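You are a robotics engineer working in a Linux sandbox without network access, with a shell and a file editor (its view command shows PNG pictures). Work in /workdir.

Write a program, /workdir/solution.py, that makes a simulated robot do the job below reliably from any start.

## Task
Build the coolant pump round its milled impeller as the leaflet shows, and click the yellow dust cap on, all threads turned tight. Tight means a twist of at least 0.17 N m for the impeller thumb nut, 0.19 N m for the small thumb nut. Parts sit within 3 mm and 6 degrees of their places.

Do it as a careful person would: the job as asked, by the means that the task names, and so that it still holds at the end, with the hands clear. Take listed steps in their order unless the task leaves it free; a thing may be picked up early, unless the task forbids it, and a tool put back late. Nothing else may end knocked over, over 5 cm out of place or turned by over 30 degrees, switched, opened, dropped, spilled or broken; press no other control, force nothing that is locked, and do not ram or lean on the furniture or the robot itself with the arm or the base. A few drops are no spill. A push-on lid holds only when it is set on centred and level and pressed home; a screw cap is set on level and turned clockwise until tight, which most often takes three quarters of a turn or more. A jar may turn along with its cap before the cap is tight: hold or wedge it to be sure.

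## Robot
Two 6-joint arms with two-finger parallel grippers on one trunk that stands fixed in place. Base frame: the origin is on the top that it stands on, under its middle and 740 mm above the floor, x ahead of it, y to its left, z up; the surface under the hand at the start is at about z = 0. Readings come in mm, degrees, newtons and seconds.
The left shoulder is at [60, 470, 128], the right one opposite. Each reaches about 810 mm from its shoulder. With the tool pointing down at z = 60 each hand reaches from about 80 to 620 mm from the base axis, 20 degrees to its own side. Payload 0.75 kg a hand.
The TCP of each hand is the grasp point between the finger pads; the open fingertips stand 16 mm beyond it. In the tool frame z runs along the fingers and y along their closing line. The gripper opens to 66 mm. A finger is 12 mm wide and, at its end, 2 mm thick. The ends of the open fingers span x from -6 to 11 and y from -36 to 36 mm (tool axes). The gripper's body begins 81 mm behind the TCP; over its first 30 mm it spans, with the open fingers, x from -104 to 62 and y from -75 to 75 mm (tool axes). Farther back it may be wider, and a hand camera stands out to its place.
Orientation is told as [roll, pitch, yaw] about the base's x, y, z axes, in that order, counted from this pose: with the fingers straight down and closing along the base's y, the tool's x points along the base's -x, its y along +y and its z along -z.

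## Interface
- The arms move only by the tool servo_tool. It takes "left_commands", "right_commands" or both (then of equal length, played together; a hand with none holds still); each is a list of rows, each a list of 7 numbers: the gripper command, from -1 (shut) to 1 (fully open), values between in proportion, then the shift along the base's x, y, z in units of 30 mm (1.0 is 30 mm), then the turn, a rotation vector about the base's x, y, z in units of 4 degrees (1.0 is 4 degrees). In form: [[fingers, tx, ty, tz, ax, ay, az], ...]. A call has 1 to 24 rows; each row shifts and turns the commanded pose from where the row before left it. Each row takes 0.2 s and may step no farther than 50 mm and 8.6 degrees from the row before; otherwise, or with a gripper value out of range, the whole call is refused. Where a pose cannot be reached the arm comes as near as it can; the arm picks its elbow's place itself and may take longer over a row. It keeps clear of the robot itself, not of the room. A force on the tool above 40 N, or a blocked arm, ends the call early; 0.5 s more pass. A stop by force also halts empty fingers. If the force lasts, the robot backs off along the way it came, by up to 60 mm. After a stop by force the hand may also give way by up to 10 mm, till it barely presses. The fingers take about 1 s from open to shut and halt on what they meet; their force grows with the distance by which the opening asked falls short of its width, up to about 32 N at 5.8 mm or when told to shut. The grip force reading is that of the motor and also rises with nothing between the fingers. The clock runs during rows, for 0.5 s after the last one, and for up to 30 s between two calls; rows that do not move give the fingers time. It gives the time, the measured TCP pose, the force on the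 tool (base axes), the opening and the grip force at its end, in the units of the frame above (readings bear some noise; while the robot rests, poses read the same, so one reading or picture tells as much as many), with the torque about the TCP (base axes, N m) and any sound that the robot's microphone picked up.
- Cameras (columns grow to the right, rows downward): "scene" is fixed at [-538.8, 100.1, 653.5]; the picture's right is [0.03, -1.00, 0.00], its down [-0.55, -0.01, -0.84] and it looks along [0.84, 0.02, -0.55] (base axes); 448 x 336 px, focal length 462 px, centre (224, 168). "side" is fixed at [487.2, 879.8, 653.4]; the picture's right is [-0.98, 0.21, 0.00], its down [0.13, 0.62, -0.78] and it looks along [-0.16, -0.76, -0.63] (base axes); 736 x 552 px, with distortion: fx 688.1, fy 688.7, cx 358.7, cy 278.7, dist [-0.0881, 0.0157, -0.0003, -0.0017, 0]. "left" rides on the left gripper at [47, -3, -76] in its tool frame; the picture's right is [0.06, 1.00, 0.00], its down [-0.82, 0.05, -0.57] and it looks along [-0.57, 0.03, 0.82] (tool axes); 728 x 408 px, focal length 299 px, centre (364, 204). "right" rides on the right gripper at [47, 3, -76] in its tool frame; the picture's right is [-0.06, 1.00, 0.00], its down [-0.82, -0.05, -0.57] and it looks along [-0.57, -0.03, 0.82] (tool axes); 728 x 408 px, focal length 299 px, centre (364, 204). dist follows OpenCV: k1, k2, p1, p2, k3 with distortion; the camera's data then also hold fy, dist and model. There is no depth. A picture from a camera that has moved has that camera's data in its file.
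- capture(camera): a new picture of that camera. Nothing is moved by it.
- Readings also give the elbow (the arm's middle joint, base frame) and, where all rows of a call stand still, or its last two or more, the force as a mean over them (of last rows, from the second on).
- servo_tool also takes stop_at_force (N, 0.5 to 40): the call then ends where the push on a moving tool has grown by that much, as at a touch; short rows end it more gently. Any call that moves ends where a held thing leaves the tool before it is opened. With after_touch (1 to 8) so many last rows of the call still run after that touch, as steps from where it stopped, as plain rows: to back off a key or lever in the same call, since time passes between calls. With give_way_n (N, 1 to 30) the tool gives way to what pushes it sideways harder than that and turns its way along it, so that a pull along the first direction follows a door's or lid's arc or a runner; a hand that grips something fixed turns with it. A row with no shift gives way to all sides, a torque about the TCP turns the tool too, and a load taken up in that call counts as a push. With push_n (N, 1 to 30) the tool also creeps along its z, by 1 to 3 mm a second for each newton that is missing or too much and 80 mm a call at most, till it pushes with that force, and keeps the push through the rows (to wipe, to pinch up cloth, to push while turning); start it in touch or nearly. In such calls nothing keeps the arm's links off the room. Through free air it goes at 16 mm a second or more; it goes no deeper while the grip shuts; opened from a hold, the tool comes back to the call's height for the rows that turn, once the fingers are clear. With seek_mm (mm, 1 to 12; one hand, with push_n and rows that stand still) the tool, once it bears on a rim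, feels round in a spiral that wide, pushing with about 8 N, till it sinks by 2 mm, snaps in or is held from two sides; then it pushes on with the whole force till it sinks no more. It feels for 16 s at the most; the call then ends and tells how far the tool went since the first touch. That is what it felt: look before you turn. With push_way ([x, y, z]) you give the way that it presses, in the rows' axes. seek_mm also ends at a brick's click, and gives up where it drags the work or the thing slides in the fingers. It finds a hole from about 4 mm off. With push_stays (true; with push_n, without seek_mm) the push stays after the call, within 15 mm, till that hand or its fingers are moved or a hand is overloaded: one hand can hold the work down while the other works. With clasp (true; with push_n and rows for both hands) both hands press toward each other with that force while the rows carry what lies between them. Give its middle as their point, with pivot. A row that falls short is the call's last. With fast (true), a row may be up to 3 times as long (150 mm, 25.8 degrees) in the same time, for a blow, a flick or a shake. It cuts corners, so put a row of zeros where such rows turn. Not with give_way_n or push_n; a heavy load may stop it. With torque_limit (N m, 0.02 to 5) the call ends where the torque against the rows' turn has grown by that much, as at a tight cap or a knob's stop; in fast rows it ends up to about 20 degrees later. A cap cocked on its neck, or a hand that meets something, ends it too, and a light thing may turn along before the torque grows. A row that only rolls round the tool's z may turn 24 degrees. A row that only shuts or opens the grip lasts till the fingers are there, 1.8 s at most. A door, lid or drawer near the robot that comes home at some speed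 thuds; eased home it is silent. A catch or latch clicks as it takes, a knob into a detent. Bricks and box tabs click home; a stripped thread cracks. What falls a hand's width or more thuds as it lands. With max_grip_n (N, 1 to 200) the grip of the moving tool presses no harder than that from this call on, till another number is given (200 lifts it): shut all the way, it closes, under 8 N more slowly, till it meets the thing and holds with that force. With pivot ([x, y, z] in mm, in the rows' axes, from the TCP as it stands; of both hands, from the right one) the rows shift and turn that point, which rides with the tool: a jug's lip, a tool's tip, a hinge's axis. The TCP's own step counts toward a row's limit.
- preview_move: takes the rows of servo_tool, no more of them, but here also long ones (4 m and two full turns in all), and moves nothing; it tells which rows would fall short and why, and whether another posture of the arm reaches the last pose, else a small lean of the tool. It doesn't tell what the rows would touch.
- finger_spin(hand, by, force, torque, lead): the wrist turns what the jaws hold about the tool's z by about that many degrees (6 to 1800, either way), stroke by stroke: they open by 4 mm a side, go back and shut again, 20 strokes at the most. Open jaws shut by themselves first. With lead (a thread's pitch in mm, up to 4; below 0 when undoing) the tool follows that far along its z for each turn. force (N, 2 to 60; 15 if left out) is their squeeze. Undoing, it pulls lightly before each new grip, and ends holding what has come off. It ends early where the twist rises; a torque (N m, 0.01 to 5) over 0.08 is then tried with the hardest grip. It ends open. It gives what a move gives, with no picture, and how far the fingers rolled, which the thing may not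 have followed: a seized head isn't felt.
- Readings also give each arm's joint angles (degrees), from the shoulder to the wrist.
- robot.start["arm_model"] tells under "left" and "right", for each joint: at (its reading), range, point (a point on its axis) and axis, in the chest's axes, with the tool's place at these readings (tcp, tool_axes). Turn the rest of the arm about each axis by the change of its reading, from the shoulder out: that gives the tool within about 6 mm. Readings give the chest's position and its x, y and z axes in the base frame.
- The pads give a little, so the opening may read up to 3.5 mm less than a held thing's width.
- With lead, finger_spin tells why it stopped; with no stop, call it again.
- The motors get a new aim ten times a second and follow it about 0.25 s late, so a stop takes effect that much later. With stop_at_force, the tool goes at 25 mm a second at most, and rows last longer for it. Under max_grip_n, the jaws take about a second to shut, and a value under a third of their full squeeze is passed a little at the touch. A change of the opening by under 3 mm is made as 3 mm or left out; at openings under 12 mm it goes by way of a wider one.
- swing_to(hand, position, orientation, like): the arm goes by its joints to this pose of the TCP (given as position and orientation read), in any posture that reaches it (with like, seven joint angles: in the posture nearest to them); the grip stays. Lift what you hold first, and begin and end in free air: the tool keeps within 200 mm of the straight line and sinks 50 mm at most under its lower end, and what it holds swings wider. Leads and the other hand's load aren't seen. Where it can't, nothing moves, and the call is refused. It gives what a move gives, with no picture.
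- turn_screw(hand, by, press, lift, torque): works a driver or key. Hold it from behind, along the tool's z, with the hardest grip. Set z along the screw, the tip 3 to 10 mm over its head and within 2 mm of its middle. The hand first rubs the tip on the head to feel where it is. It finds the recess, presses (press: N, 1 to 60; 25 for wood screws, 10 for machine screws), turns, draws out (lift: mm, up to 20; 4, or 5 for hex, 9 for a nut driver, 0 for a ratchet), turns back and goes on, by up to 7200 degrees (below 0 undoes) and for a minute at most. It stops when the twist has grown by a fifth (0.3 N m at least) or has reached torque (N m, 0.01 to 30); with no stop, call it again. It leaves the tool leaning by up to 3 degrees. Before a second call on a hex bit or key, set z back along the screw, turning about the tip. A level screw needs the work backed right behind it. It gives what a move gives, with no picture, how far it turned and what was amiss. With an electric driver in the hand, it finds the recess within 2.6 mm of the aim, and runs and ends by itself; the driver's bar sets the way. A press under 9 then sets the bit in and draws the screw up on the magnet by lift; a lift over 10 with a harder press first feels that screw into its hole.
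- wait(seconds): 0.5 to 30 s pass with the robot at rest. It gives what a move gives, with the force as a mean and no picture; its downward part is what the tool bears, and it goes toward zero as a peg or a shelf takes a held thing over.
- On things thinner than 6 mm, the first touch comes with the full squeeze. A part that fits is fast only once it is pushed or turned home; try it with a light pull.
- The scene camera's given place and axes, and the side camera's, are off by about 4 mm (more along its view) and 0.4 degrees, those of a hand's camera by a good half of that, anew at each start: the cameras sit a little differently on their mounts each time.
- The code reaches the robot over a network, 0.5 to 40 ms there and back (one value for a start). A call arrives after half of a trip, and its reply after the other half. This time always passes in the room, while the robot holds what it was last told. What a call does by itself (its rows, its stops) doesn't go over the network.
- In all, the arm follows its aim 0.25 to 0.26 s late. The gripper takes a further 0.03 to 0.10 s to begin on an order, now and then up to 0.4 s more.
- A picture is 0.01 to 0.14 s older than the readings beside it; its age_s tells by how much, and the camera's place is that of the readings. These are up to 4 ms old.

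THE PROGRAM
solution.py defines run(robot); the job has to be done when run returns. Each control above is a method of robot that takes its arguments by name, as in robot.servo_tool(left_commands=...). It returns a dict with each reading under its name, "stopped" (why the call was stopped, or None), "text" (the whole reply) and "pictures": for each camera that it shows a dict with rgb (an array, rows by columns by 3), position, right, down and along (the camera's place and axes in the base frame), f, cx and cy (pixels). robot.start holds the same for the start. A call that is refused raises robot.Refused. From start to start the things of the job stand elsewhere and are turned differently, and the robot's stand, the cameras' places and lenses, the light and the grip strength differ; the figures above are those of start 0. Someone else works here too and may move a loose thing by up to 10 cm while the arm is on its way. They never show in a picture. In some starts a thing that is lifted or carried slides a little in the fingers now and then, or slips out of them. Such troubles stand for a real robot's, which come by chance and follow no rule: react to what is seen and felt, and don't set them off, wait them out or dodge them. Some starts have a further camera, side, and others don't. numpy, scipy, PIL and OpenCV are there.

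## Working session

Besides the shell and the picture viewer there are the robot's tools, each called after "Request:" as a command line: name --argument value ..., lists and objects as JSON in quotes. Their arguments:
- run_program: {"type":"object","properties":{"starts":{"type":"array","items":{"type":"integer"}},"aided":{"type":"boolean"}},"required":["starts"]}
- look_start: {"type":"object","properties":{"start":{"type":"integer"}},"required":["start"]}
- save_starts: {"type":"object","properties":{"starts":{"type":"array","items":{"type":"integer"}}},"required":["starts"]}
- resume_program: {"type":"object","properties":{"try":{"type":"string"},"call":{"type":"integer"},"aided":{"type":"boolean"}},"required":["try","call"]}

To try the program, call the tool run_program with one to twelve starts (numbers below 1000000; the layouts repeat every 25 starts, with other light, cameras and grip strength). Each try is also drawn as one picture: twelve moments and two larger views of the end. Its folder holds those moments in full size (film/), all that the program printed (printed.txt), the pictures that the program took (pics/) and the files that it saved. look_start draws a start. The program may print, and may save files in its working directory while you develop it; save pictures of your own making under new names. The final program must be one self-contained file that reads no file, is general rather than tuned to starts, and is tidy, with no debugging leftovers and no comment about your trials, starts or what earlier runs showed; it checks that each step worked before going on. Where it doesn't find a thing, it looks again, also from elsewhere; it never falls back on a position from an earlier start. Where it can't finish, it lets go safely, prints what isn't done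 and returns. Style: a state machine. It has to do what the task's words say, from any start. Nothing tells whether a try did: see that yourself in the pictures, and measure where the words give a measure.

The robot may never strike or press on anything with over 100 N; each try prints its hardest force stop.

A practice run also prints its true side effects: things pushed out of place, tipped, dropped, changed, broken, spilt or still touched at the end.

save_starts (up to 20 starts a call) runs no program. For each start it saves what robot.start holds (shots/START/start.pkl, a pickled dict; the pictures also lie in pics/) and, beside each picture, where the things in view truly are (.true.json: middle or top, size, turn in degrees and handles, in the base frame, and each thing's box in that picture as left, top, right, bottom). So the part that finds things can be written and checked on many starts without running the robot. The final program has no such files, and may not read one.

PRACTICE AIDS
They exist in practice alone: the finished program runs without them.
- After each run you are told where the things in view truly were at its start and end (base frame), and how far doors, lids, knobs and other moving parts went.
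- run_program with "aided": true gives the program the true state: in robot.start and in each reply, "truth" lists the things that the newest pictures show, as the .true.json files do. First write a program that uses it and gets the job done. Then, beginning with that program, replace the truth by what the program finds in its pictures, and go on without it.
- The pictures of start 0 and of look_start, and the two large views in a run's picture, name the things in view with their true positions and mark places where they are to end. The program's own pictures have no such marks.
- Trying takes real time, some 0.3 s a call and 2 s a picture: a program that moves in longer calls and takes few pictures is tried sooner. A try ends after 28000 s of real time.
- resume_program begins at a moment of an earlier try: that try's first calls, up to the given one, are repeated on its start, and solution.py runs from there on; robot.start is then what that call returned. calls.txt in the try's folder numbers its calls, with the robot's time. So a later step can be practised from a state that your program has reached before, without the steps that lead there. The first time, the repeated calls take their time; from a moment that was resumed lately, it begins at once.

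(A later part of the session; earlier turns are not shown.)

Request:
run_program --starts '[103,104,109,110,116,123]' --aided true

```text
start 103: the program ran to its end; ended at 879 s after 703 calls; force stops 1, the hardest at 40 N; side effects: none; picture: runs/019_start103/film.png
truly, at the start (base frame, mm): shaft seal middle [318.0, 396.0, 5.0], turned -146.0 degrees; bronze spacer middle [399.0, 24.0, 5.0], turned 161.0 degrees; milled impeller middle [530.0, 250.0, 16.0], turned 62.0 degrees; dowel pin middle [158.0, -93.0, 24.0], turned -121.0 degrees; dowel pin middle [133.0, -136.0, 24.0], turned -121.0 degrees; pump casing middle [424.0, 174.0, 20.0], turned -139.0 degrees; inlet cover middle [221.0, -250.0, 19.0], turned 48.0 degrees; impeller thumb nut middle [387.0, 313.0, 11.0], turned 127.0 degrees; dust cap middle [-44.0, -158.0, 7.0], turned 61.0 degrees; small thumb nut middle [23.0, -218.0, 8.0], turned -119.0 degrees; small thumb nut middle [157.0, 93.0, 8.0], turned 14.0 degrees; small thumb nut middle [166.0, -343.0, 8.0], turned -122.0 degrees; pump pedestal middle [276.0, 50.0, 51.0], turned -135.0 degrees; leaflet middle [556.0, -76.0, 133.0], turned -145.0 degrees; dowel holder middle [145.0, -115.0, 10.0], turned -121.0 degrees
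truly, at the end (base frame, mm): pump casing middle [251.0, 68.0, 60.0], turned -113.0 degrees; inlet cover middle [251.0, 83.0, 99.0], turned 7.0 degrees; impeller thumb nut middle [252.0, 70.0, 99.0], turned 144.0 degrees; dust cap middle [-44.0, -158.0, 7.0], turned 61.0 degrees; small thumb nut middle [246.0, 123.0, 96.0], turned 21.0 degrees; small thumb nut middle [301.0, 50.0, 96.0], turned 95.0 degrees; small thumb nut middle [210.0, 38.0, 100.0], turned -108.0 degrees; dowel holder middle [145.0, -115.0, 10.0], turned -121.0 degrees; pump pedestal middle [252.0, 70.0, 51.0], turned -113.0 degrees
[245] Trouble: the impeller thumb nut has slipped out of the fingers
[659] Trouble: the fingers have lost the small thumb nut
[700] Giving up: finding the small thumb nut has failed 6 times
[703] Not done: small thumb nut, dust cap
calls 703 cpu 70

start 104: the program ran to its end; ended at 876 s after 702 calls; force stops 0; side effects: none; picture: runs/019_start104/film.png
truly, at the start (base frame, mm): shaft seal middle [69.0, 53.0, 5.0], turned -55.0 degrees; bronze spacer middle [287.0, 258.0, 5.0], turned -63.0 degrees; milled impeller middle [587.0, 138.0, 16.0], turned 118.0 degrees; dowel pin middle [62.0, -79.0, 24.0], turned -140.0 degrees; dowel pin middle [24.0, -111.0, 24.0], turned -140.0 degrees; pump casing middle [447.0, 217.0, 20.0], turned -64.0 degrees; inlet cover middle [210.0, -137.0, 19.0], turned 117.0 degrees; impeller thumb nut middle [177.0, 265.0, 11.0], turned 73.0 degrees; dust cap middle [75.0, -182.0, 7.0], turned -60.0 degrees; small thumb nut middle [252.0, 189.0, 8.0], turned -114.0 degrees; small thumb nut middle [273.0, -273.0, 8.0], turned 121.0 degrees; small thumb nut middle [122.0, 2.0, 8.0], turned 66.0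 degrees; pump pedestal middle [276.0, 50.0, 51.0], turned -135.0 degrees; leaflet middle [572.0, -205.0, 133.0], turned -136.0 degrees; dowel holder middle [43.0, -95.0, 10.0], turned -140.0 degrees
truly, at the end (base frame, mm): shaft seal middle [276.0, 50.0, 44.0], turned -115.0 degrees; bronze spacer middle [276.0, 50.0, 53.0], turned -78.0 degrees; milled impeller middle [276.0, 50.0, 73.0], turned 103.0 degrees; dowel pin middle [326.0, 63.0, 46.0], turned -118.0 degrees; pump casing middle [275.0, 47.0, 60.0], turned -135.0 degrees; inlet cover middle [279.0, 62.0, 99.0], turned -16.0 degrees; impeller thumb nut middle [276.0, 50.0, 99.0], turned 122.0 degrees; dust cap middle [276.0, 50.0, 115.0], turned -76.0 degrees; small thumb nut middle [289.0, 101.0, 96.0], turned -96.0 degrees; small thumb nut middle [225.0, 36.0, 96.0], turned -112.0 degrees; small thumb nut middle [313.0, 12.0, 96.0], turned 107.0 degrees; pump pedestal middle [276.0, 50.0, 51.0], turned -135.0 degrees; dowel holder middle [44.0, -94.0, 10.0], turned -141.0 degrees; leaflet middle [572.0, -205.0, 133.0], turned -136.0 degrees
[702] The pump is built.
calls 702 cpu 51

start 109: the program ran to its end; ended at 961 s after 787 calls; force stops 0; side effects: none; picture: runs/019_start109/film.png
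truly, at the start (base frame, mm): shaft seal middle [502.0, 466.0, 5.0], turned 77.0 degrees; bronze spacer middle [264.0, 401.0, 5.0], turned -66.0 degrees; milled impeller middle [365.0, 480.0, 16.0], turned -174.0 degrees; dowel pin middle [199.0, -75.0, 24.0], turned -126.0 degrees; dowel pin middle [169.0, -115.0, 24.0], turned -126.0 degrees; pump casing middle [415.0, 214.0, 20.0], turned 47.0 degrees; inlet cover middle [154.0, -261.0, 19.0], turned 146.0 degrees; impeller thumb nut middle [592.0, 230.0, 11.0], turned -113.0 degrees; dust cap middle [120.0, 82.0, 7.0], turned -142.0 degrees; small thumb nut middle [225.0, 242.0, 8.0], turned 62.0 degrees; small thumb nut middle [166.0, -10.0, 8.0], turned 27.0 degrees; small thumb nut middle [-131.0, -21.0, 8.0], turned -32.0 degrees; leaflet middle [471.0, -145.0, 133.0], turned -136.0 degrees; dowel holder middle [184.0, -95.0, 10.0], turned -126.0 degrees; pump pedestal middle [276.0, 120.0, 51.0], turned -135.0 degrees
truly, at the end (base frame, mm): shaft seal middle [276.0, 120.0, 45.0], turned 17.0 degrees; bronze spacer middle [275.0, 120.0, 53.0], turned -110.0 degrees; milled impeller middle [276.0, 120.0, 73.0], turned 162.0 degrees; dowel pin middle [239.0, 157.0, 46.0], turned -121.0 degrees; dowel pin middle [326.0, 134.0, 46.0], turned -106.0 degrees; pump casing middle [274.0, 119.0, 60.0], turned -135.0 degrees; inlet cover middle [264.0, 117.0, 99.0], turned 105.0 degrees; impeller thumb nut middle [276.0, 120.0, 99.0], turned -88.0 degrees; dust cap middle [276.0, 120.0, 115.0], turned -112.0 degrees; small thumb nut middle [224.0, 107.0, 96.0], turned 132.0 degrees; small thumb nut middle [289.0, 172.0, 96.0], turned 93.0 degrees; small thumb nut middle [313.0, 83.0, 96.0], turned -124.0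 degrees; pump pedestal middle [276.0, 120.0, 51.0], turned -135.0 degrees; dowel holder middle [183.0, -94.0, 10.0], turned -127.0 degrees; leaflet middle [471.0, -145.0, 133.0], turned -136.0 degrees
[787] The pump is built.
calls 787 cpu 60

start 110: the program ran to its end; ended at 875 s after 707 calls; force stops 1, the hardest at 40 N; side effects: none; picture: runs/019_start110/film.png
truly, at the start (base frame, mm): shaft seal middle [191.0, 152.0, 5.0], turned -79.0 degrees; bronze spacer middle [424.0, 258.0, 5.0], turned 176.0 degrees; milled impeller middle [358.0, 331.0, 16.0], turned 137.0 degrees; dowel pin middle [154.0, -219.0, 24.0], turned -160.0 degrees; dowel pin middle [107.0, -237.0, 24.0], turned -160.0 degrees; pump casing middle [541.0, 59.0, 20.0], turned -51.0 degrees; inlet cover middle [379.0, -124.0, 19.0], turned -122.0 degrees; impeller thumb nut middle [311.0, 224.0, 11.0], turned 82.0 degrees; dust cap middle [117.0, -48.0, 7.0], turned -74.0 degrees; small thumb nut middle [392.0, 213.0, 8.0], turned -49.0 degrees; small thumb nut middle [-45.0, -219.0, 8.0], turned -45.0 degrees; small thumb nut middle [139.0, 109.0, 8.0], turned 10.0 degrees; pump pedestal middle [276.0, 49.0, 51.0], turned -135.0 degrees; leaflet middle [599.0, -182.0, 133.0], turned -137.0 degrees; dowel holder middle [130.0, -228.0, 10.0], turned -160.0 degrees
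truly, at the end (base frame, mm): shaft seal middle [276.0, 49.0, 44.0], turned -80.0 degrees; bronze spacer middle [276.0, 50.0, 53.0], turned 144.0 degrees; milled impeller middle [276.0, 49.0, 73.0], turned 104.0 degrees; dowel pin middle [326.0, 63.0, 46.0], turned -150.0 degrees; dowel pin middle [239.0, 86.0, 46.0], turned -166.0 degrees; pump casing middle [275.0, 47.0, 60.0], turned -135.0 degrees; inlet cover middle [285.0, 41.0, 99.0], turned -135.0 degrees; impeller thumb nut middle [276.0, 50.0, 99.0], turned 116.0 degrees; dust cap middle [276.0, 50.0, 116.0], turned -60.0 degrees; small thumb nut middle [225.0, 36.0, 96.0], turned -41.0 degrees; small thumb nut middle [290.0, 101.0, 96.0], turned 67.0 degrees; small thumb nut middle [313.0, 12.0, 96.0], turned 143.0 degrees; dowel holder middle [130.0, -229.0, 10.0], turned -159.0 degrees; pump pedestal middle [276.0, 50.0, 51.0], turned -135.0 degrees; leaflet middle [599.0, -182.0, 133.0], turned -137.0 degrees
[707] The pump is built.
calls 707 cpu 50

start 116: the program ran to its end; ended at 989 s after 784 calls; force stops 0; side effects: none; picture: runs/019_start116/film.png
truly, at the start (base frame, mm): shaft seal middle [194.0, 32.0, 5.0], turned -166.0 degrees; bronze spacer middle [185.0, 268.0, 5.0], turned 89.0 degrees; milled impeller middle [82.0, 170.0, 16.0], turned 0.0 degrees; dowel pin middle [219.0, -254.0, 24.0], turned -59.0 degrees; dowel pin middle [245.0, -296.0, 24.0], turned -59.0 degrees; pump casing middle [427.0, 337.0, 20.0], turned 101.0 degrees; inlet cover middle [247.0, -102.0, 19.0], turned 75.0 degrees; impeller thumb nut middle [514.0, 439.0, 11.0], turned -42.0 degrees; dust cap middle [381.0, -266.0, 7.0], turned 5.0 degrees; small thumb nut middle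 [125.0, 52.0, 8.0], turned 178.0 degrees; small thumb nut middle [483.0, 166.0, 8.0], turned 108.0 degrees; small thumb nut middle [411.0, -66.0, 8.0], turned 89.0 degrees; pump pedestal middle [310.0, 80.0, 51.0], turned -90.0 degrees; dowel holder middle [232.0, -275.0, 10.0], turned -59.0 degrees; leaflet middle [691.0, 93.0, 133.0], turned -90.0 degrees
truly, at the end (base frame, mm): shaft seal middle [318.0, 74.0, 45.0], turned 175.0 degrees; bronze spacer middle [318.0, 74.0, 53.0], turned 85.0 degrees; milled impeller middle [318.0, 74.0, 73.0], turned 21.0 degrees; dowel pin middle [346.0, 118.0, 46.0], turned -63.0 degrees; dowel pin middle [266.0, 77.0, 46.0], turned -37.0 degrees; pump casing middle [318.0, 72.0, 60.0], turned -94.0 degrees; inlet cover middle [311.0, 64.0, 99.0], turned 147.0 degrees; impeller thumb nut middle [318.0, 74.0, 99.0], turned -55.0 degrees; dust cap middle [318.0, 74.0, 115.0], turned 48.0 degrees; small thumb nut middle [371.0, 72.0, 96.0], turned -112.0 degrees; small thumb nut middle [289.0, 30.0, 96.0], turned 110.0 degrees; small thumb nut middle [294.0, 122.0, 96.0], turned 169.0 degrees; dowel holder middle [232.0, -275.0, 10.0], turned -59.0 degrees; pump pedestal middle [318.0, 74.0, 51.0], turned -93.0 degrees
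[298] Trouble: the fingers have lost the impeller thumb nut
[508] Trouble: the fingers have lost the small thumb nut
[713] Trouble: the fingers have lost the small thumb nut
[784] The pump is built.
calls 784 cpu 49

start 123: the program ran to its end; ended at 879 s after 718 calls; force stops 0; side effects: none; picture: runs/019_start123/film.png
truly, at the start (base frame, mm): shaft seal middle [446.0, 422.0, 5.0], turned -175.0 degrees; bronze spacer middle [320.0, 403.0, 5.0], turned 109.0 degrees; milled impeller middle [158.0, 352.0, 16.0], turned -5.0 degrees; dowel pin middle [239.0, -294.0, 24.0], turned -75.0 degrees; pump casing middle [434.0, 262.0, 20.0], turned -130.0 degrees; inlet cover middle [287.0, -88.0, 19.0], turned 110.0 degrees; impeller thumb nut middle [199.0, 211.0, 11.0], turned 8.0 degrees; dust cap middle [459.0, -45.0, 7.0], turned 6.0 degrees; small thumb nut middle [187.0, -15.0, 8.0], turned -100.0 degrees; small thumb nut middle [291.0, 212.0, 8.0], turned 172.0 degrees; small thumb nut middle [383.0, -246.0, 8.0], turned 2.0 degrees; pump pedestal middle [310.0, 80.0, 51.0], turned -90.0 degrees; dowel holder middle [232.0, -269.0, 10.0], turned -75.0 degrees; leaflet middle [690.0, 71.0, 133.0], turned -90.0 degrees
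truly, at the end (base frame, mm): shaft seal middle [310.0, 80.0, 44.0], turned 153.0 degrees; bronze spacer middle [310.0, 80.0, 53.0], turned 64.0 degrees; milled impeller middle [310.0, 80.0, 73.0], turned -31.0 degrees; pump casing middle [311.0, 78.0, 60.0], turned -90.0 degrees; inlet cover middle [304.0, 69.0, 99.0], turned 150.0 degrees; impeller thumb nut middle [310.0, 80.0, 99.0], turned 55.0 degrees; dust cap middle [310.0, 79.0, 115.0], turned 20.0 degrees; small thumb nut middle [363.0, 80.0, 96.0], turned -42.0 degrees; small thumb nut middle [283.0, 126.0, 96.0], turned 150.0 degrees; small thumb nut middle [283.0, 34.0, 96.0], turned 154.0 degrees; dowel holder middle [232.0, -270.0, 10.0], turned -75.0 degrees; pump pedestal middle [310.0, 80.0, 51.0], turned -90.0 degrees
[718] The pump is built.
calls 718 cpu 48
```

```bash
cd /workdir; dev/lg 019_start103 0 | grep -v "== \(find\|approach\|pick\|release\|check\|next_step\|insert\)" | cut -c1-170 | head -120
```

```text
[0] == set_up shaft seal t=0
[0] leaflet [499.   6.] -145.00 1.3249265
[6] == calibrate shaft seal t=0
[13] offsets left [ 0.2 -0.1  0.4 -1.  -0.6 -4.1] [ 276.    48.6 -135.3]
[21] offsets right [-1.  -0.2 -0.   1.8  0.2 -1.8] [ 277.7   49.7 -135. ]
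[21]  plan left lean 0 direct True cost 4 [-16.5   0.1 134.4   1.1  45.9   3. ] [318.3 396.   -1. ]
[37] == align shaft seal t=0
[69]  CHECK shaft seal share 0.69 n 33 [-0.2  0.4 -0.1 -0.1 -0.9 -0. ] seat 0.69 others 0.58
[69]    truth shaft seal [ 0.7  0.7 45. ] [40.0, 49.0] tilt 0 ped [276.0, 50.0] -135.00
[69]  plan left lean -8 direct True cost 6 [-54.5  44.3  62.4   4.6  66.4 -21.2] [399.5  20.8  -2.4]
[84] == align bronze spacer t=0
[111]  CHECK bronze spacer share 0.80 n 38 [-0.3  0.7  1.  -0.  -0.5  0. ] seat 0.80 others 0.48
[111]    truth bronze spacer [ 0.  0. 54.] [49.0, 58.0] tilt 0 ped [276.0, 50.0] -135.00
[111]  plan left lean -8 direct True cost 4 [-80.5  44.1  57.    1.8  71.3  -0.3] [160.1 -93.    4.1]
[126] == align dowel pin t=0
[147]  CHECK dowel pin share 0.61 n 24 [-0.1  0.3  0.1 -0.1  0.3  0. ] seat 0.61 others 0.57
[147]    truth dowel pin [-44.5  26.2  46. ] [26.0, 66.0] tilt 0 ped [276.0, 50.0] -135.00
[147]  plan right lean -16 direct True cost 7 [ 79.3  -1.  130.5  -4.   34.4   7.3] [ 134.  -136.3    4.6]
[163] == align dowel pin t=0
[185]  CHECK dowel pin share 0.74 n 22 [-0.3  0.  -0.4  0.2 -0.3 -0. ] seat 0.74 others 0.48
[185]    truth dowel pin [  0.7 -51.6  46. ] [26.0, 66.0] tilt 0 ped [276.0, 50.0] -135.00
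[185]  plan left lean 0 direct True cost 2 [-25.3  39.1  67.3   1.   73.9 -13.4] [530.4 250.5  -0.7]
[203] == align impeller t=0
[231]  CHECK impeller share 0.52 n 65 [-0.  -0.1 -0.2 -0.   0.  -0.6] seat 0.52 others 0.34
[231]    truth milled impeller [ 0.7  0.7 73. ] [58.0, 89.0] tilt 0 ped [276.0, 50.0] -135.00
[231]  plan left lean 0 direct True cost 3 [-26.1  13.8 114.8   1.1  51.8  -6.6] [387.1 312.7  -1.8]
[245]   stopped: stopped in row 7 (left hand): the held thing left the tool; the commanded pose is now the measured one
[245] Trouble: the impeller thumb nut has slipped out of the fingers
[245] == recover impeller thumb nut t=262
[247] == search impeller thumb nut t=265
[251]  plan left lean 0 direct True cost 3 [-23.5  13.8 114.5   1.1  52.1  -4. ] [395.2 327.5  -0.4]
[266] == align impeller thumb nut t=0
[277] == back_off impeller thumb nut t=0
[278] == align impeller thumb nut t=296
[292] == screw impeller thumb nut t=306
[339]  CHECK impeller thumb nut share 0.64 n 37 [ 0.1 -0.3 -1.3  0.1  0.4 -0. ] seat 0.64 others 0.46
[339]    truth impeller thumb nut [ 0.  0. 99.] [89.0, 110.0] tilt 0 ped [276.0, 50.0] -135.00
[339]  plan left lean 0 direct True cost 8 [-43.2  28.4  85.2   1.1  66.8  10.1] [427.1 176.2  -1.8]
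[355] == align casing t=0
[385]  CHECK casing share 0.85 n 109 [ 0.1 -1.  -0.8 -0.2  0.   0. ] seat 0.85 others 0.28
[385]    truth pump casing [ 2.8  0.  60. ] [40.0, 80.0] tilt 0 ped [276.0, 50.0] -135.00
[385]  plan right lean 16 direct True cost 13 [ 41.4   3.7 126.8  12.4  60.4  45.5] [ 231.7 -258.9    0.2]
[401] == align inlet cover t=0
[403]   load share 0.69 [-0.4  0.3 -3.9  0.5  0.6  7.5] w 34.30
[426]  CHECK inlet cover share 0.76 n 80 [ 0.2  0.4 -0.6  0.1  0.1 -0.2] seat 0.76 others 0.75
[426]    truth inlet cover [-10.6  -6.4  99. ] [80.0, 118.0] tilt 0 ped [276.0, 50.0] -135.00
[426]  plan left lean 0 direct True cost 6 [-75.7  17.4 107.8   1.1  55.3   3.9] [159.3  92.6   0.2]
[443] == align small thumb nut t=0
[460] == screw small thumb nut t=517
[504]  CHECK small thumb nut share 0.74 n 55 [ 0.4 -0.   1.4 -0.7  0.9 -0. ] seat 0.74 others 0.75
[504]    truth small thumb nut [ 0.7 53.  96. ] [88.0, 104.0] tilt 0 ped [276.0, 50.0] -135.00
[504]  plan right lean 0 direct False cost 30 [ 99.2  -3.4 138.1  -2.1  45.7  -4.9] [  23.7 -219.2   -1.5]
[521] == set_down small thumb nut t=0
[529]   set down at [120.5  -0.1  -0. ] 12.20
[532]  plan left lean 0 direct True cost 3 [-83.   31.1  84.8   1.   64.4  -3.5] [120.5  -0.1  -0. ]
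[548] == align small thumb nut t=0
[564] == screw small thumb nut t=664
[608]  CHECK small thumb nut share 0.84 n 55 [ 0.5  0.6  0.3 -0.1  0.6  0. ] seat 0.84 others 0.35
[608]    truth small thumb nut [-45.3 -26.9  96. ] [88.0, 104.0] tilt 0 ped [276.0, 50.0] -135.00
[608]  plan right lean 0 direct True cost 13 [ 51.8 -20.7 154.2  -2.3  46.7  -7.1] [ 165.5 -341.5    0.6]
[625] == align small thumb nut t=0
[640] == screw small thumb nut t=776
[656]   stopped: stopped in row 14 (right hand): the arm was blocked (hand on something outside); the commanded pose is now the measured one
[659] Trouble: the fingers have lost the small thumb nut
[659] == recover small thumb nut t=810
[662]   pedestal False share 0.16 n 113 [ 6.   6.5 -0.2 -0.  -0.4 -0.5]
[665]   pedestal False share 0.16 n 194 [12.9 -7.5 -0.6 -0.1 -1.  -6.7]
[667]   pedestal False share 0.17 n 168 [  1.7 -12.7  -1.7   0.   -1.2   0.2]
[670]   pedestal False share 0.18 n 158 [  1.2 -14.1  -2.3   0.5  -0.5   2. ]
[670] == search small thumb nut t=0
[673]  plan left lean 0 direct True cost 2 [-48.7  18.  106.4   0.7  55.8  30.9] [322.3 174.2   2. ]
[675] == search small thumb nut t=0
[678]  plan left lean 0 direct True cost 2 [-48.7  18.  106.4   0.7  55.8  30.9] [322.4 174.1   2. ]
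[680] == search small thumb nut t=0
[683]  plan left lean 0 direct True cost 2 [-48.7  18.  106.4   0.7  55.8  30.9] [322.5 174.2   1.9]
[685] == search small thumb nut t=0
[688]  plan left lean 0 direct True cost 2 [-48.7  18.  106.4   0.7  55.8  30.9] [322.4 174.2   1.9]
[690] == search small thumb nut t=0
[693]  plan left lean 0 direct True cost 2 [-48.7  18.  106.4   0.7  55.8  30.9] [322.4 174.1   2. ]
[695] == search small thumb nut t=0
[698]  plan left lean 0 direct True cost 2 [-48.8  18.  106.4   0.7  55.8  30.8] [322.  173.9   1.9]
[700] == search small thumb nut t=0
[700] Giving up: finding the small thumb nut has failed 6 times
[703] Not done: small thumb nut, dust cap
```

View /workdir/runs/019_start103/film.png

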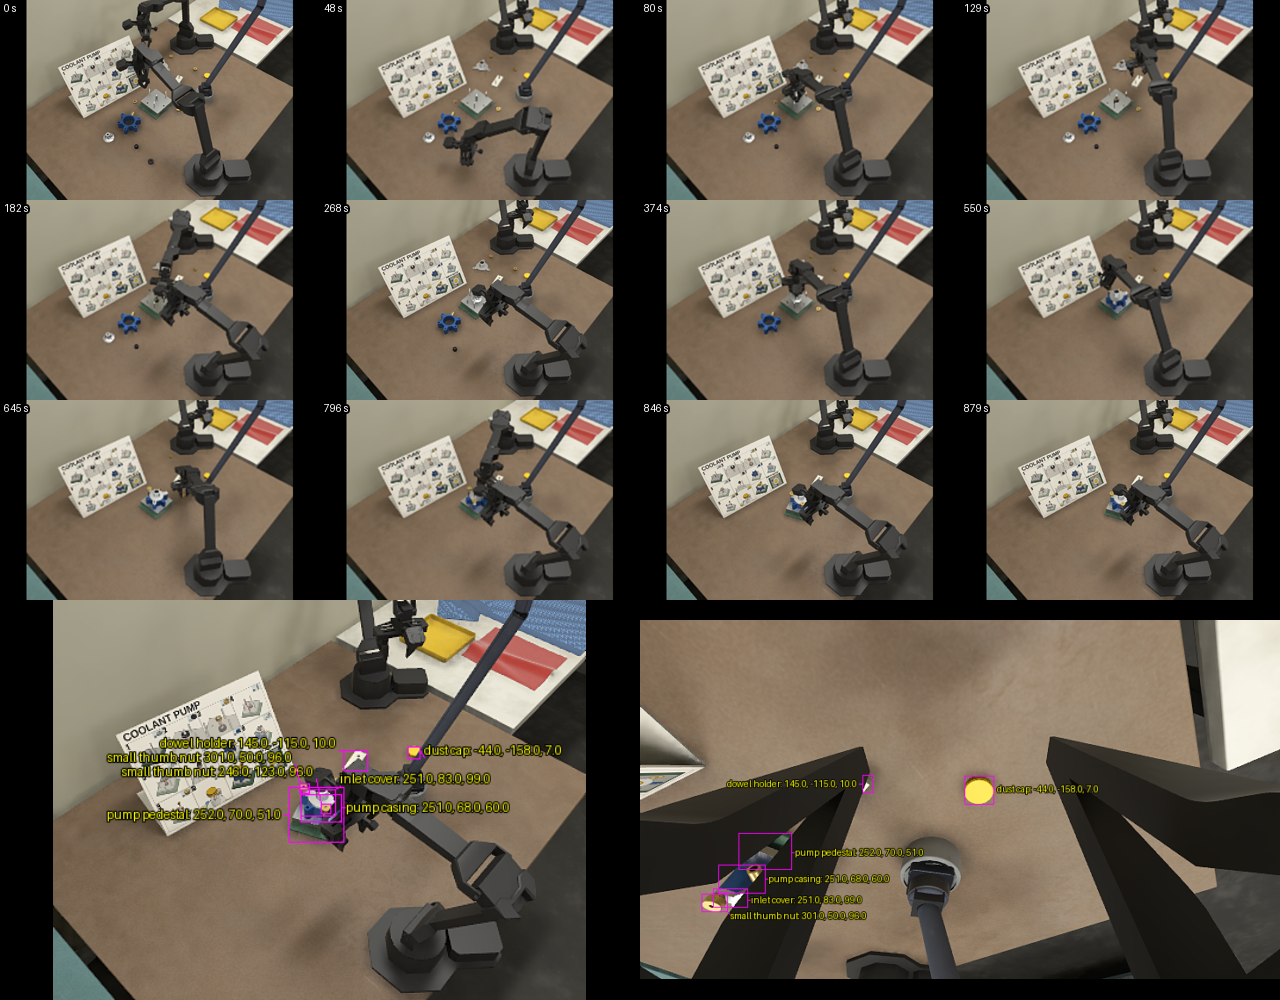

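```bash
cd /workdir; dev/lg 019_start103 2 | awk -F'[][]' '$2>=625 && $2<=662' | cut -c1-190; sed -n 648,660p runs/019_start103/calls.txt | cut -c1-200; echo; dev/lg 019_start116 2 | awk -F'[][]' '($2>=280 && $2<=325)||($2>=495 && $2<=512) || ($2>=695 && $2<=716)' | cut -c1-190
```

```text
[625]   load share 0.83 [ 0.   0.  -0.   0.1 -0.   0. ] w 24.10
[625] == align small thumb nut t=0
[625]   overview [67.6]
[628]   load first 0.73 other 0.76 [ 0.2  0.4 -0.8 -0.3  0.4 -0.1]
[628]   load share 0.73 [ 0.   0.1  0.   0.5 -0.3  0. ] w 24.10
[628]   pedestal True share 0.69 n 65 [ 1.1 -0.4 -2.  -0.4 -0.8  0.5]
[631]   off 14 [-2.4  0.1  1.7] [-0.1  0.7 -0.3]
[633]   pedestal True share 0.71 n 56 [ 0.8 -0.5 -1.3 -0.3 -0.5  0. ]
[633]   off 9 [ 0.8 -0.5 10.2] [ 0.7  0.3 -0.4]
[635]   load share 0.74 [ 0.1  0.2 -0.1  0.5 -0.3  0. ] w 24.10
[635]   pedestal True share 0.68 n 47 [ 0.6 -0.6 -1.  -0.3 -0.4  0.1]
[635]   off 5 [ 3.2 -0.3  2. ] [ 1.   0.7 -0.4]
[637]   pedestal True share 0.69 n 48 [ 0.7 -0.3 -0.9 -0.2 -0.3 -0.1]
[637]   off 2 [-0.4 -0.6 -5.7] [ 0.6  0.7 -0.5]
[637] == insert small thumb nut t=0
[638]   lower 3 [-0.6 -0.5  1.2] [7.2, 22.4, 7.5]
[639]   lower 3.00 [-0.5 -0.5  1.2] [7.6, 21.7, 8.5]
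[640]   lower 3.00 [-0.4 -0.5  1.2] [5.9, 17.9, 10.5]
[640] == screw small thumb nut t=776
[641]   stroke 270 tip [-0.1  0.4 14. ] j6 150 w 24.1 Tq 0.08 [-1.7, -8.0, -6.6] [-0.8 -0.1  0.5 -0.  -0.6  1. ]
[644]   recentre [2.2 2.9 3.8]
[647]   stroke 569 tip [-2.   1.4  4.4] j6 150 w 24.1 Tq 0.07 [-2.2, -6.7, 1.6] [ 0.1  0.3 -0.2 -1.1 -2.3  1. ]
[650]   recentre [0.1 3.1 9.6]
[653]   stroke 869 tip [-1.1  1.5  0.7] j6 150 w 23.8 Tq 0.05 [-4.7, -18.9, -0.5] [ 1.   0.3 -0.6 -0.3 -1.1  1.5]
[656]   stopped: stopped in row 14 (right hand): the arm was blocked (hand on something outside); the commanded pose is now the measured one
[656]   recentre [-8.6  0.8 12.7]
[658]   stopped: stopped in row 1 (right hand): the force on the tool passed its limit at 40 N (the readings are from after the stop); the commanded pose is now the measured one
[659]   stopped: stopped in row 2 (right hand): the torque grew by the amount asked; the commanded pose is now the measured one
[659]   stroke 869 tip [-6.5 -2.3 -0.2] j6 -89 w 0.0 Tq 0.04 [0.0, 3.7, 1.3] [ 0.2  0.7  1.5 -1.3 -1.  -1. ]
[659] Trouble: the fingers have lost the small thumb nut
[659] == recover small thumb nut t=810
[661] == check small thumb nut t=813
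[662]   pedestal False share 0.16 n 113 [ 6.   6.5 -0.2 -0.  -0.4 -0.5]
648 791.0 s servo_tool
649 792.7 s servo_tool
650 796.1 s servo_tool
651 796.8 s servo_tool
652 797.8 s servo_tool
653 801.5 s servo_tool
654 802.2 s servo_tool
655 804.0 s servo_tool
656 807.2 s servo_tool
657 808.4 s servo_tool
658 809.4 s servo_tool
659 810.2 s servo_tool
660 811.6 s servo_tool

[282]   stroke 805 tip [ 1.2 -0.3  0.4] j6 149 w 20.5 Tq 0.03 [7.4, -10.4, 5.8] [ 2.1  0.  -0.2 -4.9  1.6  5.2]
[287]   stopped: stopped in row 11 (left hand): the torque grew by the amount asked; the commanded pose is now the measured one
[287]   stroke 985 tip [-0.1  2.4  0.1] j6 31 w 20.2 Tq -0.06 [-2.8, 3.2, -0.1] [-1.2  1.4  0.8 -1.3  0.2  1. ]
[288]   tighten j6 32.5 Tq -0.017
[289]   tighten j6 35.1 Tq 0.003
[290]   tighten j6 37.4 Tq 0.030
[291]   tighten j6 40.2 Tq 0.048
[292]   tighten j6 42.7 Tq 0.017
[295]   recentre [ 0.5 -3.3 -1. ]
[298]   stroke 1285 tip [-3.  -6.4 22.9] j6 150 w 0.0 Tq 0.01 [-9.1, 9.7, -0.2] [-1.3  1.1  4.6 14.3 -8.7  1.8]
[298] Trouble: the fingers have lost the impeller thumb nut
[298] == recover impeller thumb nut t=330
[300] == check impeller thumb nut t=332
[301]   pedestal True share 0.64 n 123 [ 0.7  0.1  0.  -0.3 -0.  -0.1]
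[301]  CHECK impeller thumb nut share 0.62 n 43 [-0.6  0.6  2.2 -0.2 -0.5  0. ] seat 0.62 others 0.63
[301]    truth impeller thumb nut [  0.   0. 103.] [93.0, 114.0] tilt 0 ped [310.0, 80.0] -90.00
[301] == retake impeller thumb nut t=0
[305]   pedestal True share 0.63 n 150 [-0.5 -0.1  0.1  0.1  0.   0.1]
[313]   load share 0.24 [-0.4  0.1 -0.2 -0.  -0.1 -0. ] w 20.20
[313] == insert impeller thumb nut t=0
[313] == screw impeller thumb nut t=0
[314]   stroke 1493 tip [ 0.3 -0.1  4.7] j6 149 w 20.2 Tq 0.00 [-3.1, 5.7, 0.7] [-1.2  0.9  0.9  1.   0.1  4.8]
[319]   stroke 1792 tip [-1.1  1.   2.3] j6 150 w 20.5 Tq 0.01 [-0.2, 1.9, 2.8] [-0.6  0.7  0.5  1.8 -0.6  2.7]
[325]   stroke 2093 tip [-0.5  0.3  0.9] j6 151 w 20.5 Tq 0.06 [-2.5, 2.0, -0.1] [-0.7  0.5  0.6  0.7  0.1  1. ]
left_mean force: [3.01, -4.21, 9.68]
left_joint angles: [51.7, 25.9, 0.0, 74.3, 2.7, 75.9, 52.6]
[496]   stroke 1690 tip [ 0.9 -1.5  7.2] j6 149 w 24.4 Tq 0.00 [10.6, -10.5, 0.0] [-2.4 -0.6 -2.1  0.6  7.2  1. ]
[499]   recentre [-2.3  1.8 -0.7]
[502]   stroke 1988 tip [ 0.1 -1.9  3.8] j6 149 w 24.4 Tq -0.03 [13.4, -14.2, 0.1] [-2.  -0.7 -1.8  0.3  7.9  1.5]
[505]   recentre [-3.3  1.8 -0. ]
[508]   stopped: stopped in row 3 (left hand): the held thing left the tool; the commanded pose is now the measured one
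[508]   stroke 2039 tip [12.8 -9.9  6.9] j6 -98 w 0.0 Tq -0.04 [0.0, 0.0, 2.2] [-1.2  1.2  1.1  0.9  0.6  1. ]
[508] Trouble: the fingers have lost the small thumb nut
[508] == recover small thumb nut t=614
[510] == check small thumb nut t=616
[511]   pedestal False share 0.29 n 112 [ 4.3  5.7 -3.   0.5 -0.4 -2.8]
[696]   stroke 1406 tip [-0.1  0.9  7.2] j6 149 w 23.5 Tq 0.03 [-3.2, 6.0, 0.1] [ 0.7  0.4  0.3 -1.4 -0.1  3. ]
[701]   stroke 1705 tip [-0.2  0.8  6.8] j6 149 w 23.5 Tq 0.03 [-0.9, 0.2, -0.1] [ 0.8  0.4  0.4 -0.9  0.1  3. ]
[706]   stroke 2004 tip [-0.4  1.   6.6] j6 149 w 23.5 Tq 0.04 [-3.4, 6.1, 0.2] [ 0.8  0.4  0.3 -0.4 -0.1  4.2]
[713]   stopped: stopped in row 6 (left hand): the torque grew by the amount asked; the commanded pose is now the measured one
[713]   stroke 2250 tip [10.4 -0.7  6.3] j6 97 w 19.8 Tq -0.21 [4.1, -4.4, 7.4] [ 0.1  1.4  1.2 -1.3 -0.4 -1. ]
[713] Trouble: the fingers have lost the small thumb nut
[713] == recover small thumb nut t=919
[715] == check small thumb nut t=921
[716]   pedestal True share 0.65 n 131 [ 0.2 -0.2  0.2 -0.2 -0.  -0.3]
[716]  CHECK small thumb nut share 0.82 n 55 [ 0.2 -0.   1.1  0.   0.5 -0. ] seat 0.82 others 0.83
[716]    truth small thumb nut [ 45.5 -26.7  96. ] [88.0, 104.0] tilt 0 ped [318.0, 74.0] -93.00
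[716] == retake small thumb nut t=0
```

```bash
cd /workdir; for r in 104 109 110 116 123; do echo "=== $r"; dev/lg 019_start$r 0 | grep -v "== \(find\|approach\|pick\|release\|check\|next_step\|insert\|align\|screw\|set_up\|calibrate\)\|truth\|plan .* True\|offsets\|leaflet\|CHECK.*share 0.[6-9]" | cut -c1-170; done
```

```text
=== 104
[145]  CHECK dowel pin share 0.59 n 24 [-0.  -0.   0.2 -0.  -0.2  0. ] seat 0.59 others 0.62
[204]   load share 0.80 [-0.2  0.2 -2.8  1.   0.7  0.5] w 18.20
[227]  CHECK impeller share 0.59 n 53 [-0.2  0.   0.1  0.1  0.2  0.5] seat 0.59 others 0.30
[342]   sought [ 0.1 -3.3  0.3] [3.9, -3.5, 3.5] time: 389.9
left_position: [240.5, 53.4, 87.9]
left_orientation: [0.6, -5.6, -102.7]
left_ft_force: [3.9, -3.5, 3.5]
left_mean force: [1.39, -5.77, 6.01]
left_wrist_torque: [0.31, 0.39, -0.04]
left_width: 7.3
left_grasp_force: 32.9
left_joint angles: [65.3, 19.4, 0.0, 90.9, 3.2, 64.9, -38.7]
left_elbow: [125.0, 328.0, 391.0]
right_position: [214.3, -323.8, 251.7]
right_orientation: [-2.9, -1.9, 42
[375]   load share 0.83 [ 0.1 -0.  -3.  -0.1 -0.1 -2.9] w 34.20
[380]   sought [ 0.9  6.2 16.1] [-4.5, -7.9, -5.0] time: 447.0
left_position: [204.1, 322.3, 255.7]
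left_orientation: [-1.5, -1.2, -44.9]
left_ft_force: [-0.6, -1.5, -0.7]
left_mean force: [1.31, -1.69, 0.17]
left_wrist_torque: [-0.01, -0.09, 0.01]
left_width: 66.1
left_grasp_force: 0.0
left_joint angles: [44.2, -29.4, 0.0, 112.4, 1.5, 96.0, -0.5]
left_elbow: [-7.8, 536.9, 419.0]
right_position: [275.1, 52.8, 133.9]
right_orientation: [4.1, 17.9, 
[381] == back_off inlet cover t=448
[386]   load share 0.79 [ 2.5  2.9  4.6  1.3 -3.1  0.1] w 34.40
[581]   load share 0.81 [-0.2 -0.3 -2.2 -2.6  2.7  0. ] w 23.20
[697] SOUND ['heard: snap']
[701] == finish  t=0
[702] The pump is built.
=== 109
[140] == back_off dowel pin t=0
[189] == back_off dowel pin t=0
[253]  plan left lean -16 direct False cost 34 [-24.6  43.5  64.1  -1.3  52.6 -12.9] [602.3 227.7  -0.3]
[271] == set_down impeller thumb nut t=0
[279]   set down at [149.7 194.2  -0.7] 17.40
[405]  plan right lean 0 direct False cost 31 [ 67.5  -6.6 138.1  -5.8  48.   -6.2] [ 160.6 -245.1    0.5]
[421] == set_down inlet cover t=0
[432]   set down at [-226.3   15.6   -4. ] 11.40
[487]   pedestal False share 0.31 n 131 [-0.3 -1.2  0.1 -1.2  0.2 -0.2]
[489]  plan right lean 8 direct False cost 32 [116.2  39.5  71.4  -8.5  76.2 -19.5] [-134.6  -21.2    0.1]
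[490]   route gap -0 ends [86.5 15.5]
[505] == set_down small thumb nut t=0
[505]   route gap 1 ends [ 9.1 10. ]
[514]   set down at [ 89.2 -58.6   0.4] 11.50
[618] == back_off small thumb nut t=0
[768]   load share 0.81 [ 0.  -0.2 -0.6 -2.9  0.3  0.1] w 40.20
[782] SOUND ['heard: snap']
[786] == finish  t=0
[787] The pump is built.
=== 110
[322]   stopped: stopped in row 4 (left hand): the force on the tool passed its limit at 40 N (the readings are from after the stop); the commanded pose is now the measur
[341]   sought [ 0.3 -2.4 -0.8] [-0.2, 0.0, 0.6] time: 387.0
left_position: [310.4, 44.4, 83.0]
left_orientation: [0.5, -16.3, -106.2]
left_ft_force: [-0.2, 0.0, 0.6]
left_mean force: [2.05, -3.32, 4.89]
left_wrist_torque: [-0.14, 0.04, -0.04]
left_width: 7.5
left_grasp_force: 33.2
left_joint angles: [54.6, 23.6, 0.0, 86.7, 14.4, 59.8, -57.8]
left_elbow: [160.9, 327.8, 378.9]
right_position: [211.4, -322.3, 253.5]
right_orientation: [-1.7, -2.1,
[389]   pedestal False share 0.32 n 136 [-0.8 -0.2 -0.2 -0.3  0.4  0.5]
[468]  plan right lean 0 direct False cost 30 [113.8  -0.7 134.2  -1.7  45.2  -6.8] [ -45.4 -218.7    0.3]
[485] == set_down small thumb nut t=0
[494]   set down at [105.3  43.9   0.7] 16.50
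[678] == press dust cap t=844
[678]   cap rests [ 0.4 -0.4 -5. ]
[680] SOUND ['heard: snap']
[706] == finish  t=0
[707] The pump is built.
=== 116
[84]   load share 0.87 [-1.1  1.7  3.5 -1.  -1.  -0. ] w 19.80
[135]   load share 0.69 [ 1.8 -4.  -1.3 -2.8 -1.3  0.2] w 6.70
[146]   sought [ 2.3  4.1 -2.5] [-2.9, -8.3, -3.2] time: 160.3
left_position: [201.8, 314.2, 252.6]
left_orientation: [-3.1, -1.2, -43.9]
left_ft_force: [0.0, 0.0, -1.6]
left_mean force: [1.69, -1.95, 0.12]
left_wrist_torque: [-0.21, -0.21, 0.02]
left_width: 65.8
left_grasp_force: 0.0
left_joint angles: [44.8, -28.8, 0.0, 112.6, 3.1, 95.0, 1.2]
left_elbow: [-5.0, 535.1, 420.1]
right_position: [331.5, 122.3, 69.7]
right_orientation: [0.6, -32.1, 58
[155]   pedestal hidden
[190]   sought [3.9 6.8 2.6] [-2.4, -6.0, -1.3] time: 206.5
left_position: [201.6, 314.3, 253.0]
left_orientation: [-3.0, -1.1, -43.9]
left_ft_force: [-0.8, 0.3, -0.3]
left_mean force: [0.08, -0.03, -0.04]
left_wrist_torque: [0.02, -0.03, -0.02]
left_width: 65.8
left_grasp_force: 0.0
left_joint angles: [44.8, -28.8, 0.0, 112.5, 3.0, 95.1, 1.2]
left_elbow: [-5.0, 535.1, 420.1]
right_position: [259.1, 86.0, 75.1]
right_orientation: [-0.5, -18.3, 
[198]  CHECK dowel pin share 0.58 n 24 [-0.4  0.1 -0.2 -0.2  0.3  0. ] seat 0.58 others 0.42
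[298] Trouble: the fingers have lost the impeller thumb nut
[298] == recover impeller thumb nut t=330
[301] == retake impeller thumb nut t=0
[464]   sought [-0.6  0.5  7.3] [-0.6, 0.5, 0.5] time: 533.7
left_position: [358.5, 77.2, 119.4]
left_orientation: [-4.6, -0.3, 1.5]
left_ft_force: [-0.6, 0.5, 0.5]
left_mean force: [3.01, -4.21, 9.68]
left_wrist_torque: [-0.11, -0.07, 0.0]
left_width: 23.9
left_grasp_force: 31.1
left_joint angles: [51.7, 25.9, 0.0, 74.3, 2.7, 75.9, 52.6]
left_elbow: [174.0, 324.9, 372.0]
right_position: [209.7, -327.1, 249.3]
right_orientation: [-1.1, -0.6, 42.
[508] Trouble: the fingers have lost the small thumb nut
[508] == recover small thumb nut t=614
[511]   pedestal False share 0.29 n 112 [ 4.3  5.7 -3.   0.5 -0.4 -2.8]
[514]   pedestal False share 0.71 n 192 [ 6.2  8.4  0.6  0.8 -0.3 -2.8]
[516]   pedestal False share 0.69 n 191 [ 6.   8.5 -0.3  0.8 -0.  -2.9]
[519] == retake small thumb nut t=0
[544]  plan right lean 0 direct False cost 30 [49.5 42.6 63.7 -1.2 73.3  6.3] [408.9 -63.4   0.8]
[561] == set_down small thumb nut t=0
[569]   set down at [165.5  14.6   1.1] 14.80
[713] Trouble: the fingers have lost the small thumb nut
[713] == recover small thumb nut t=919
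[716] == retake small thumb nut t=0
[777] SOUND ['heard: snap']
[783] == finish  t=0
[784] The pump is built.
=== 123
[177] == back_off dowel pin t=0
[391]   load share 0.88 [ 0.  -0.  -3.9 -0.1  0.1  4.3] w 34.20
[400] == back_off inlet cover t=0
[569]  plan right lean 0 direct False cost 30 [ 34.9  17.7 107.4  -0.8  54.4   5.9] [ 385.1 -248.6    0.3]
[586] == set_down small thumb nut t=0
[594]   set down at [178.8 -14.9   1.2] 12.50
[713] SOUND ['heard: snap']
[717] == finish  t=0
[718] The pump is built.
```

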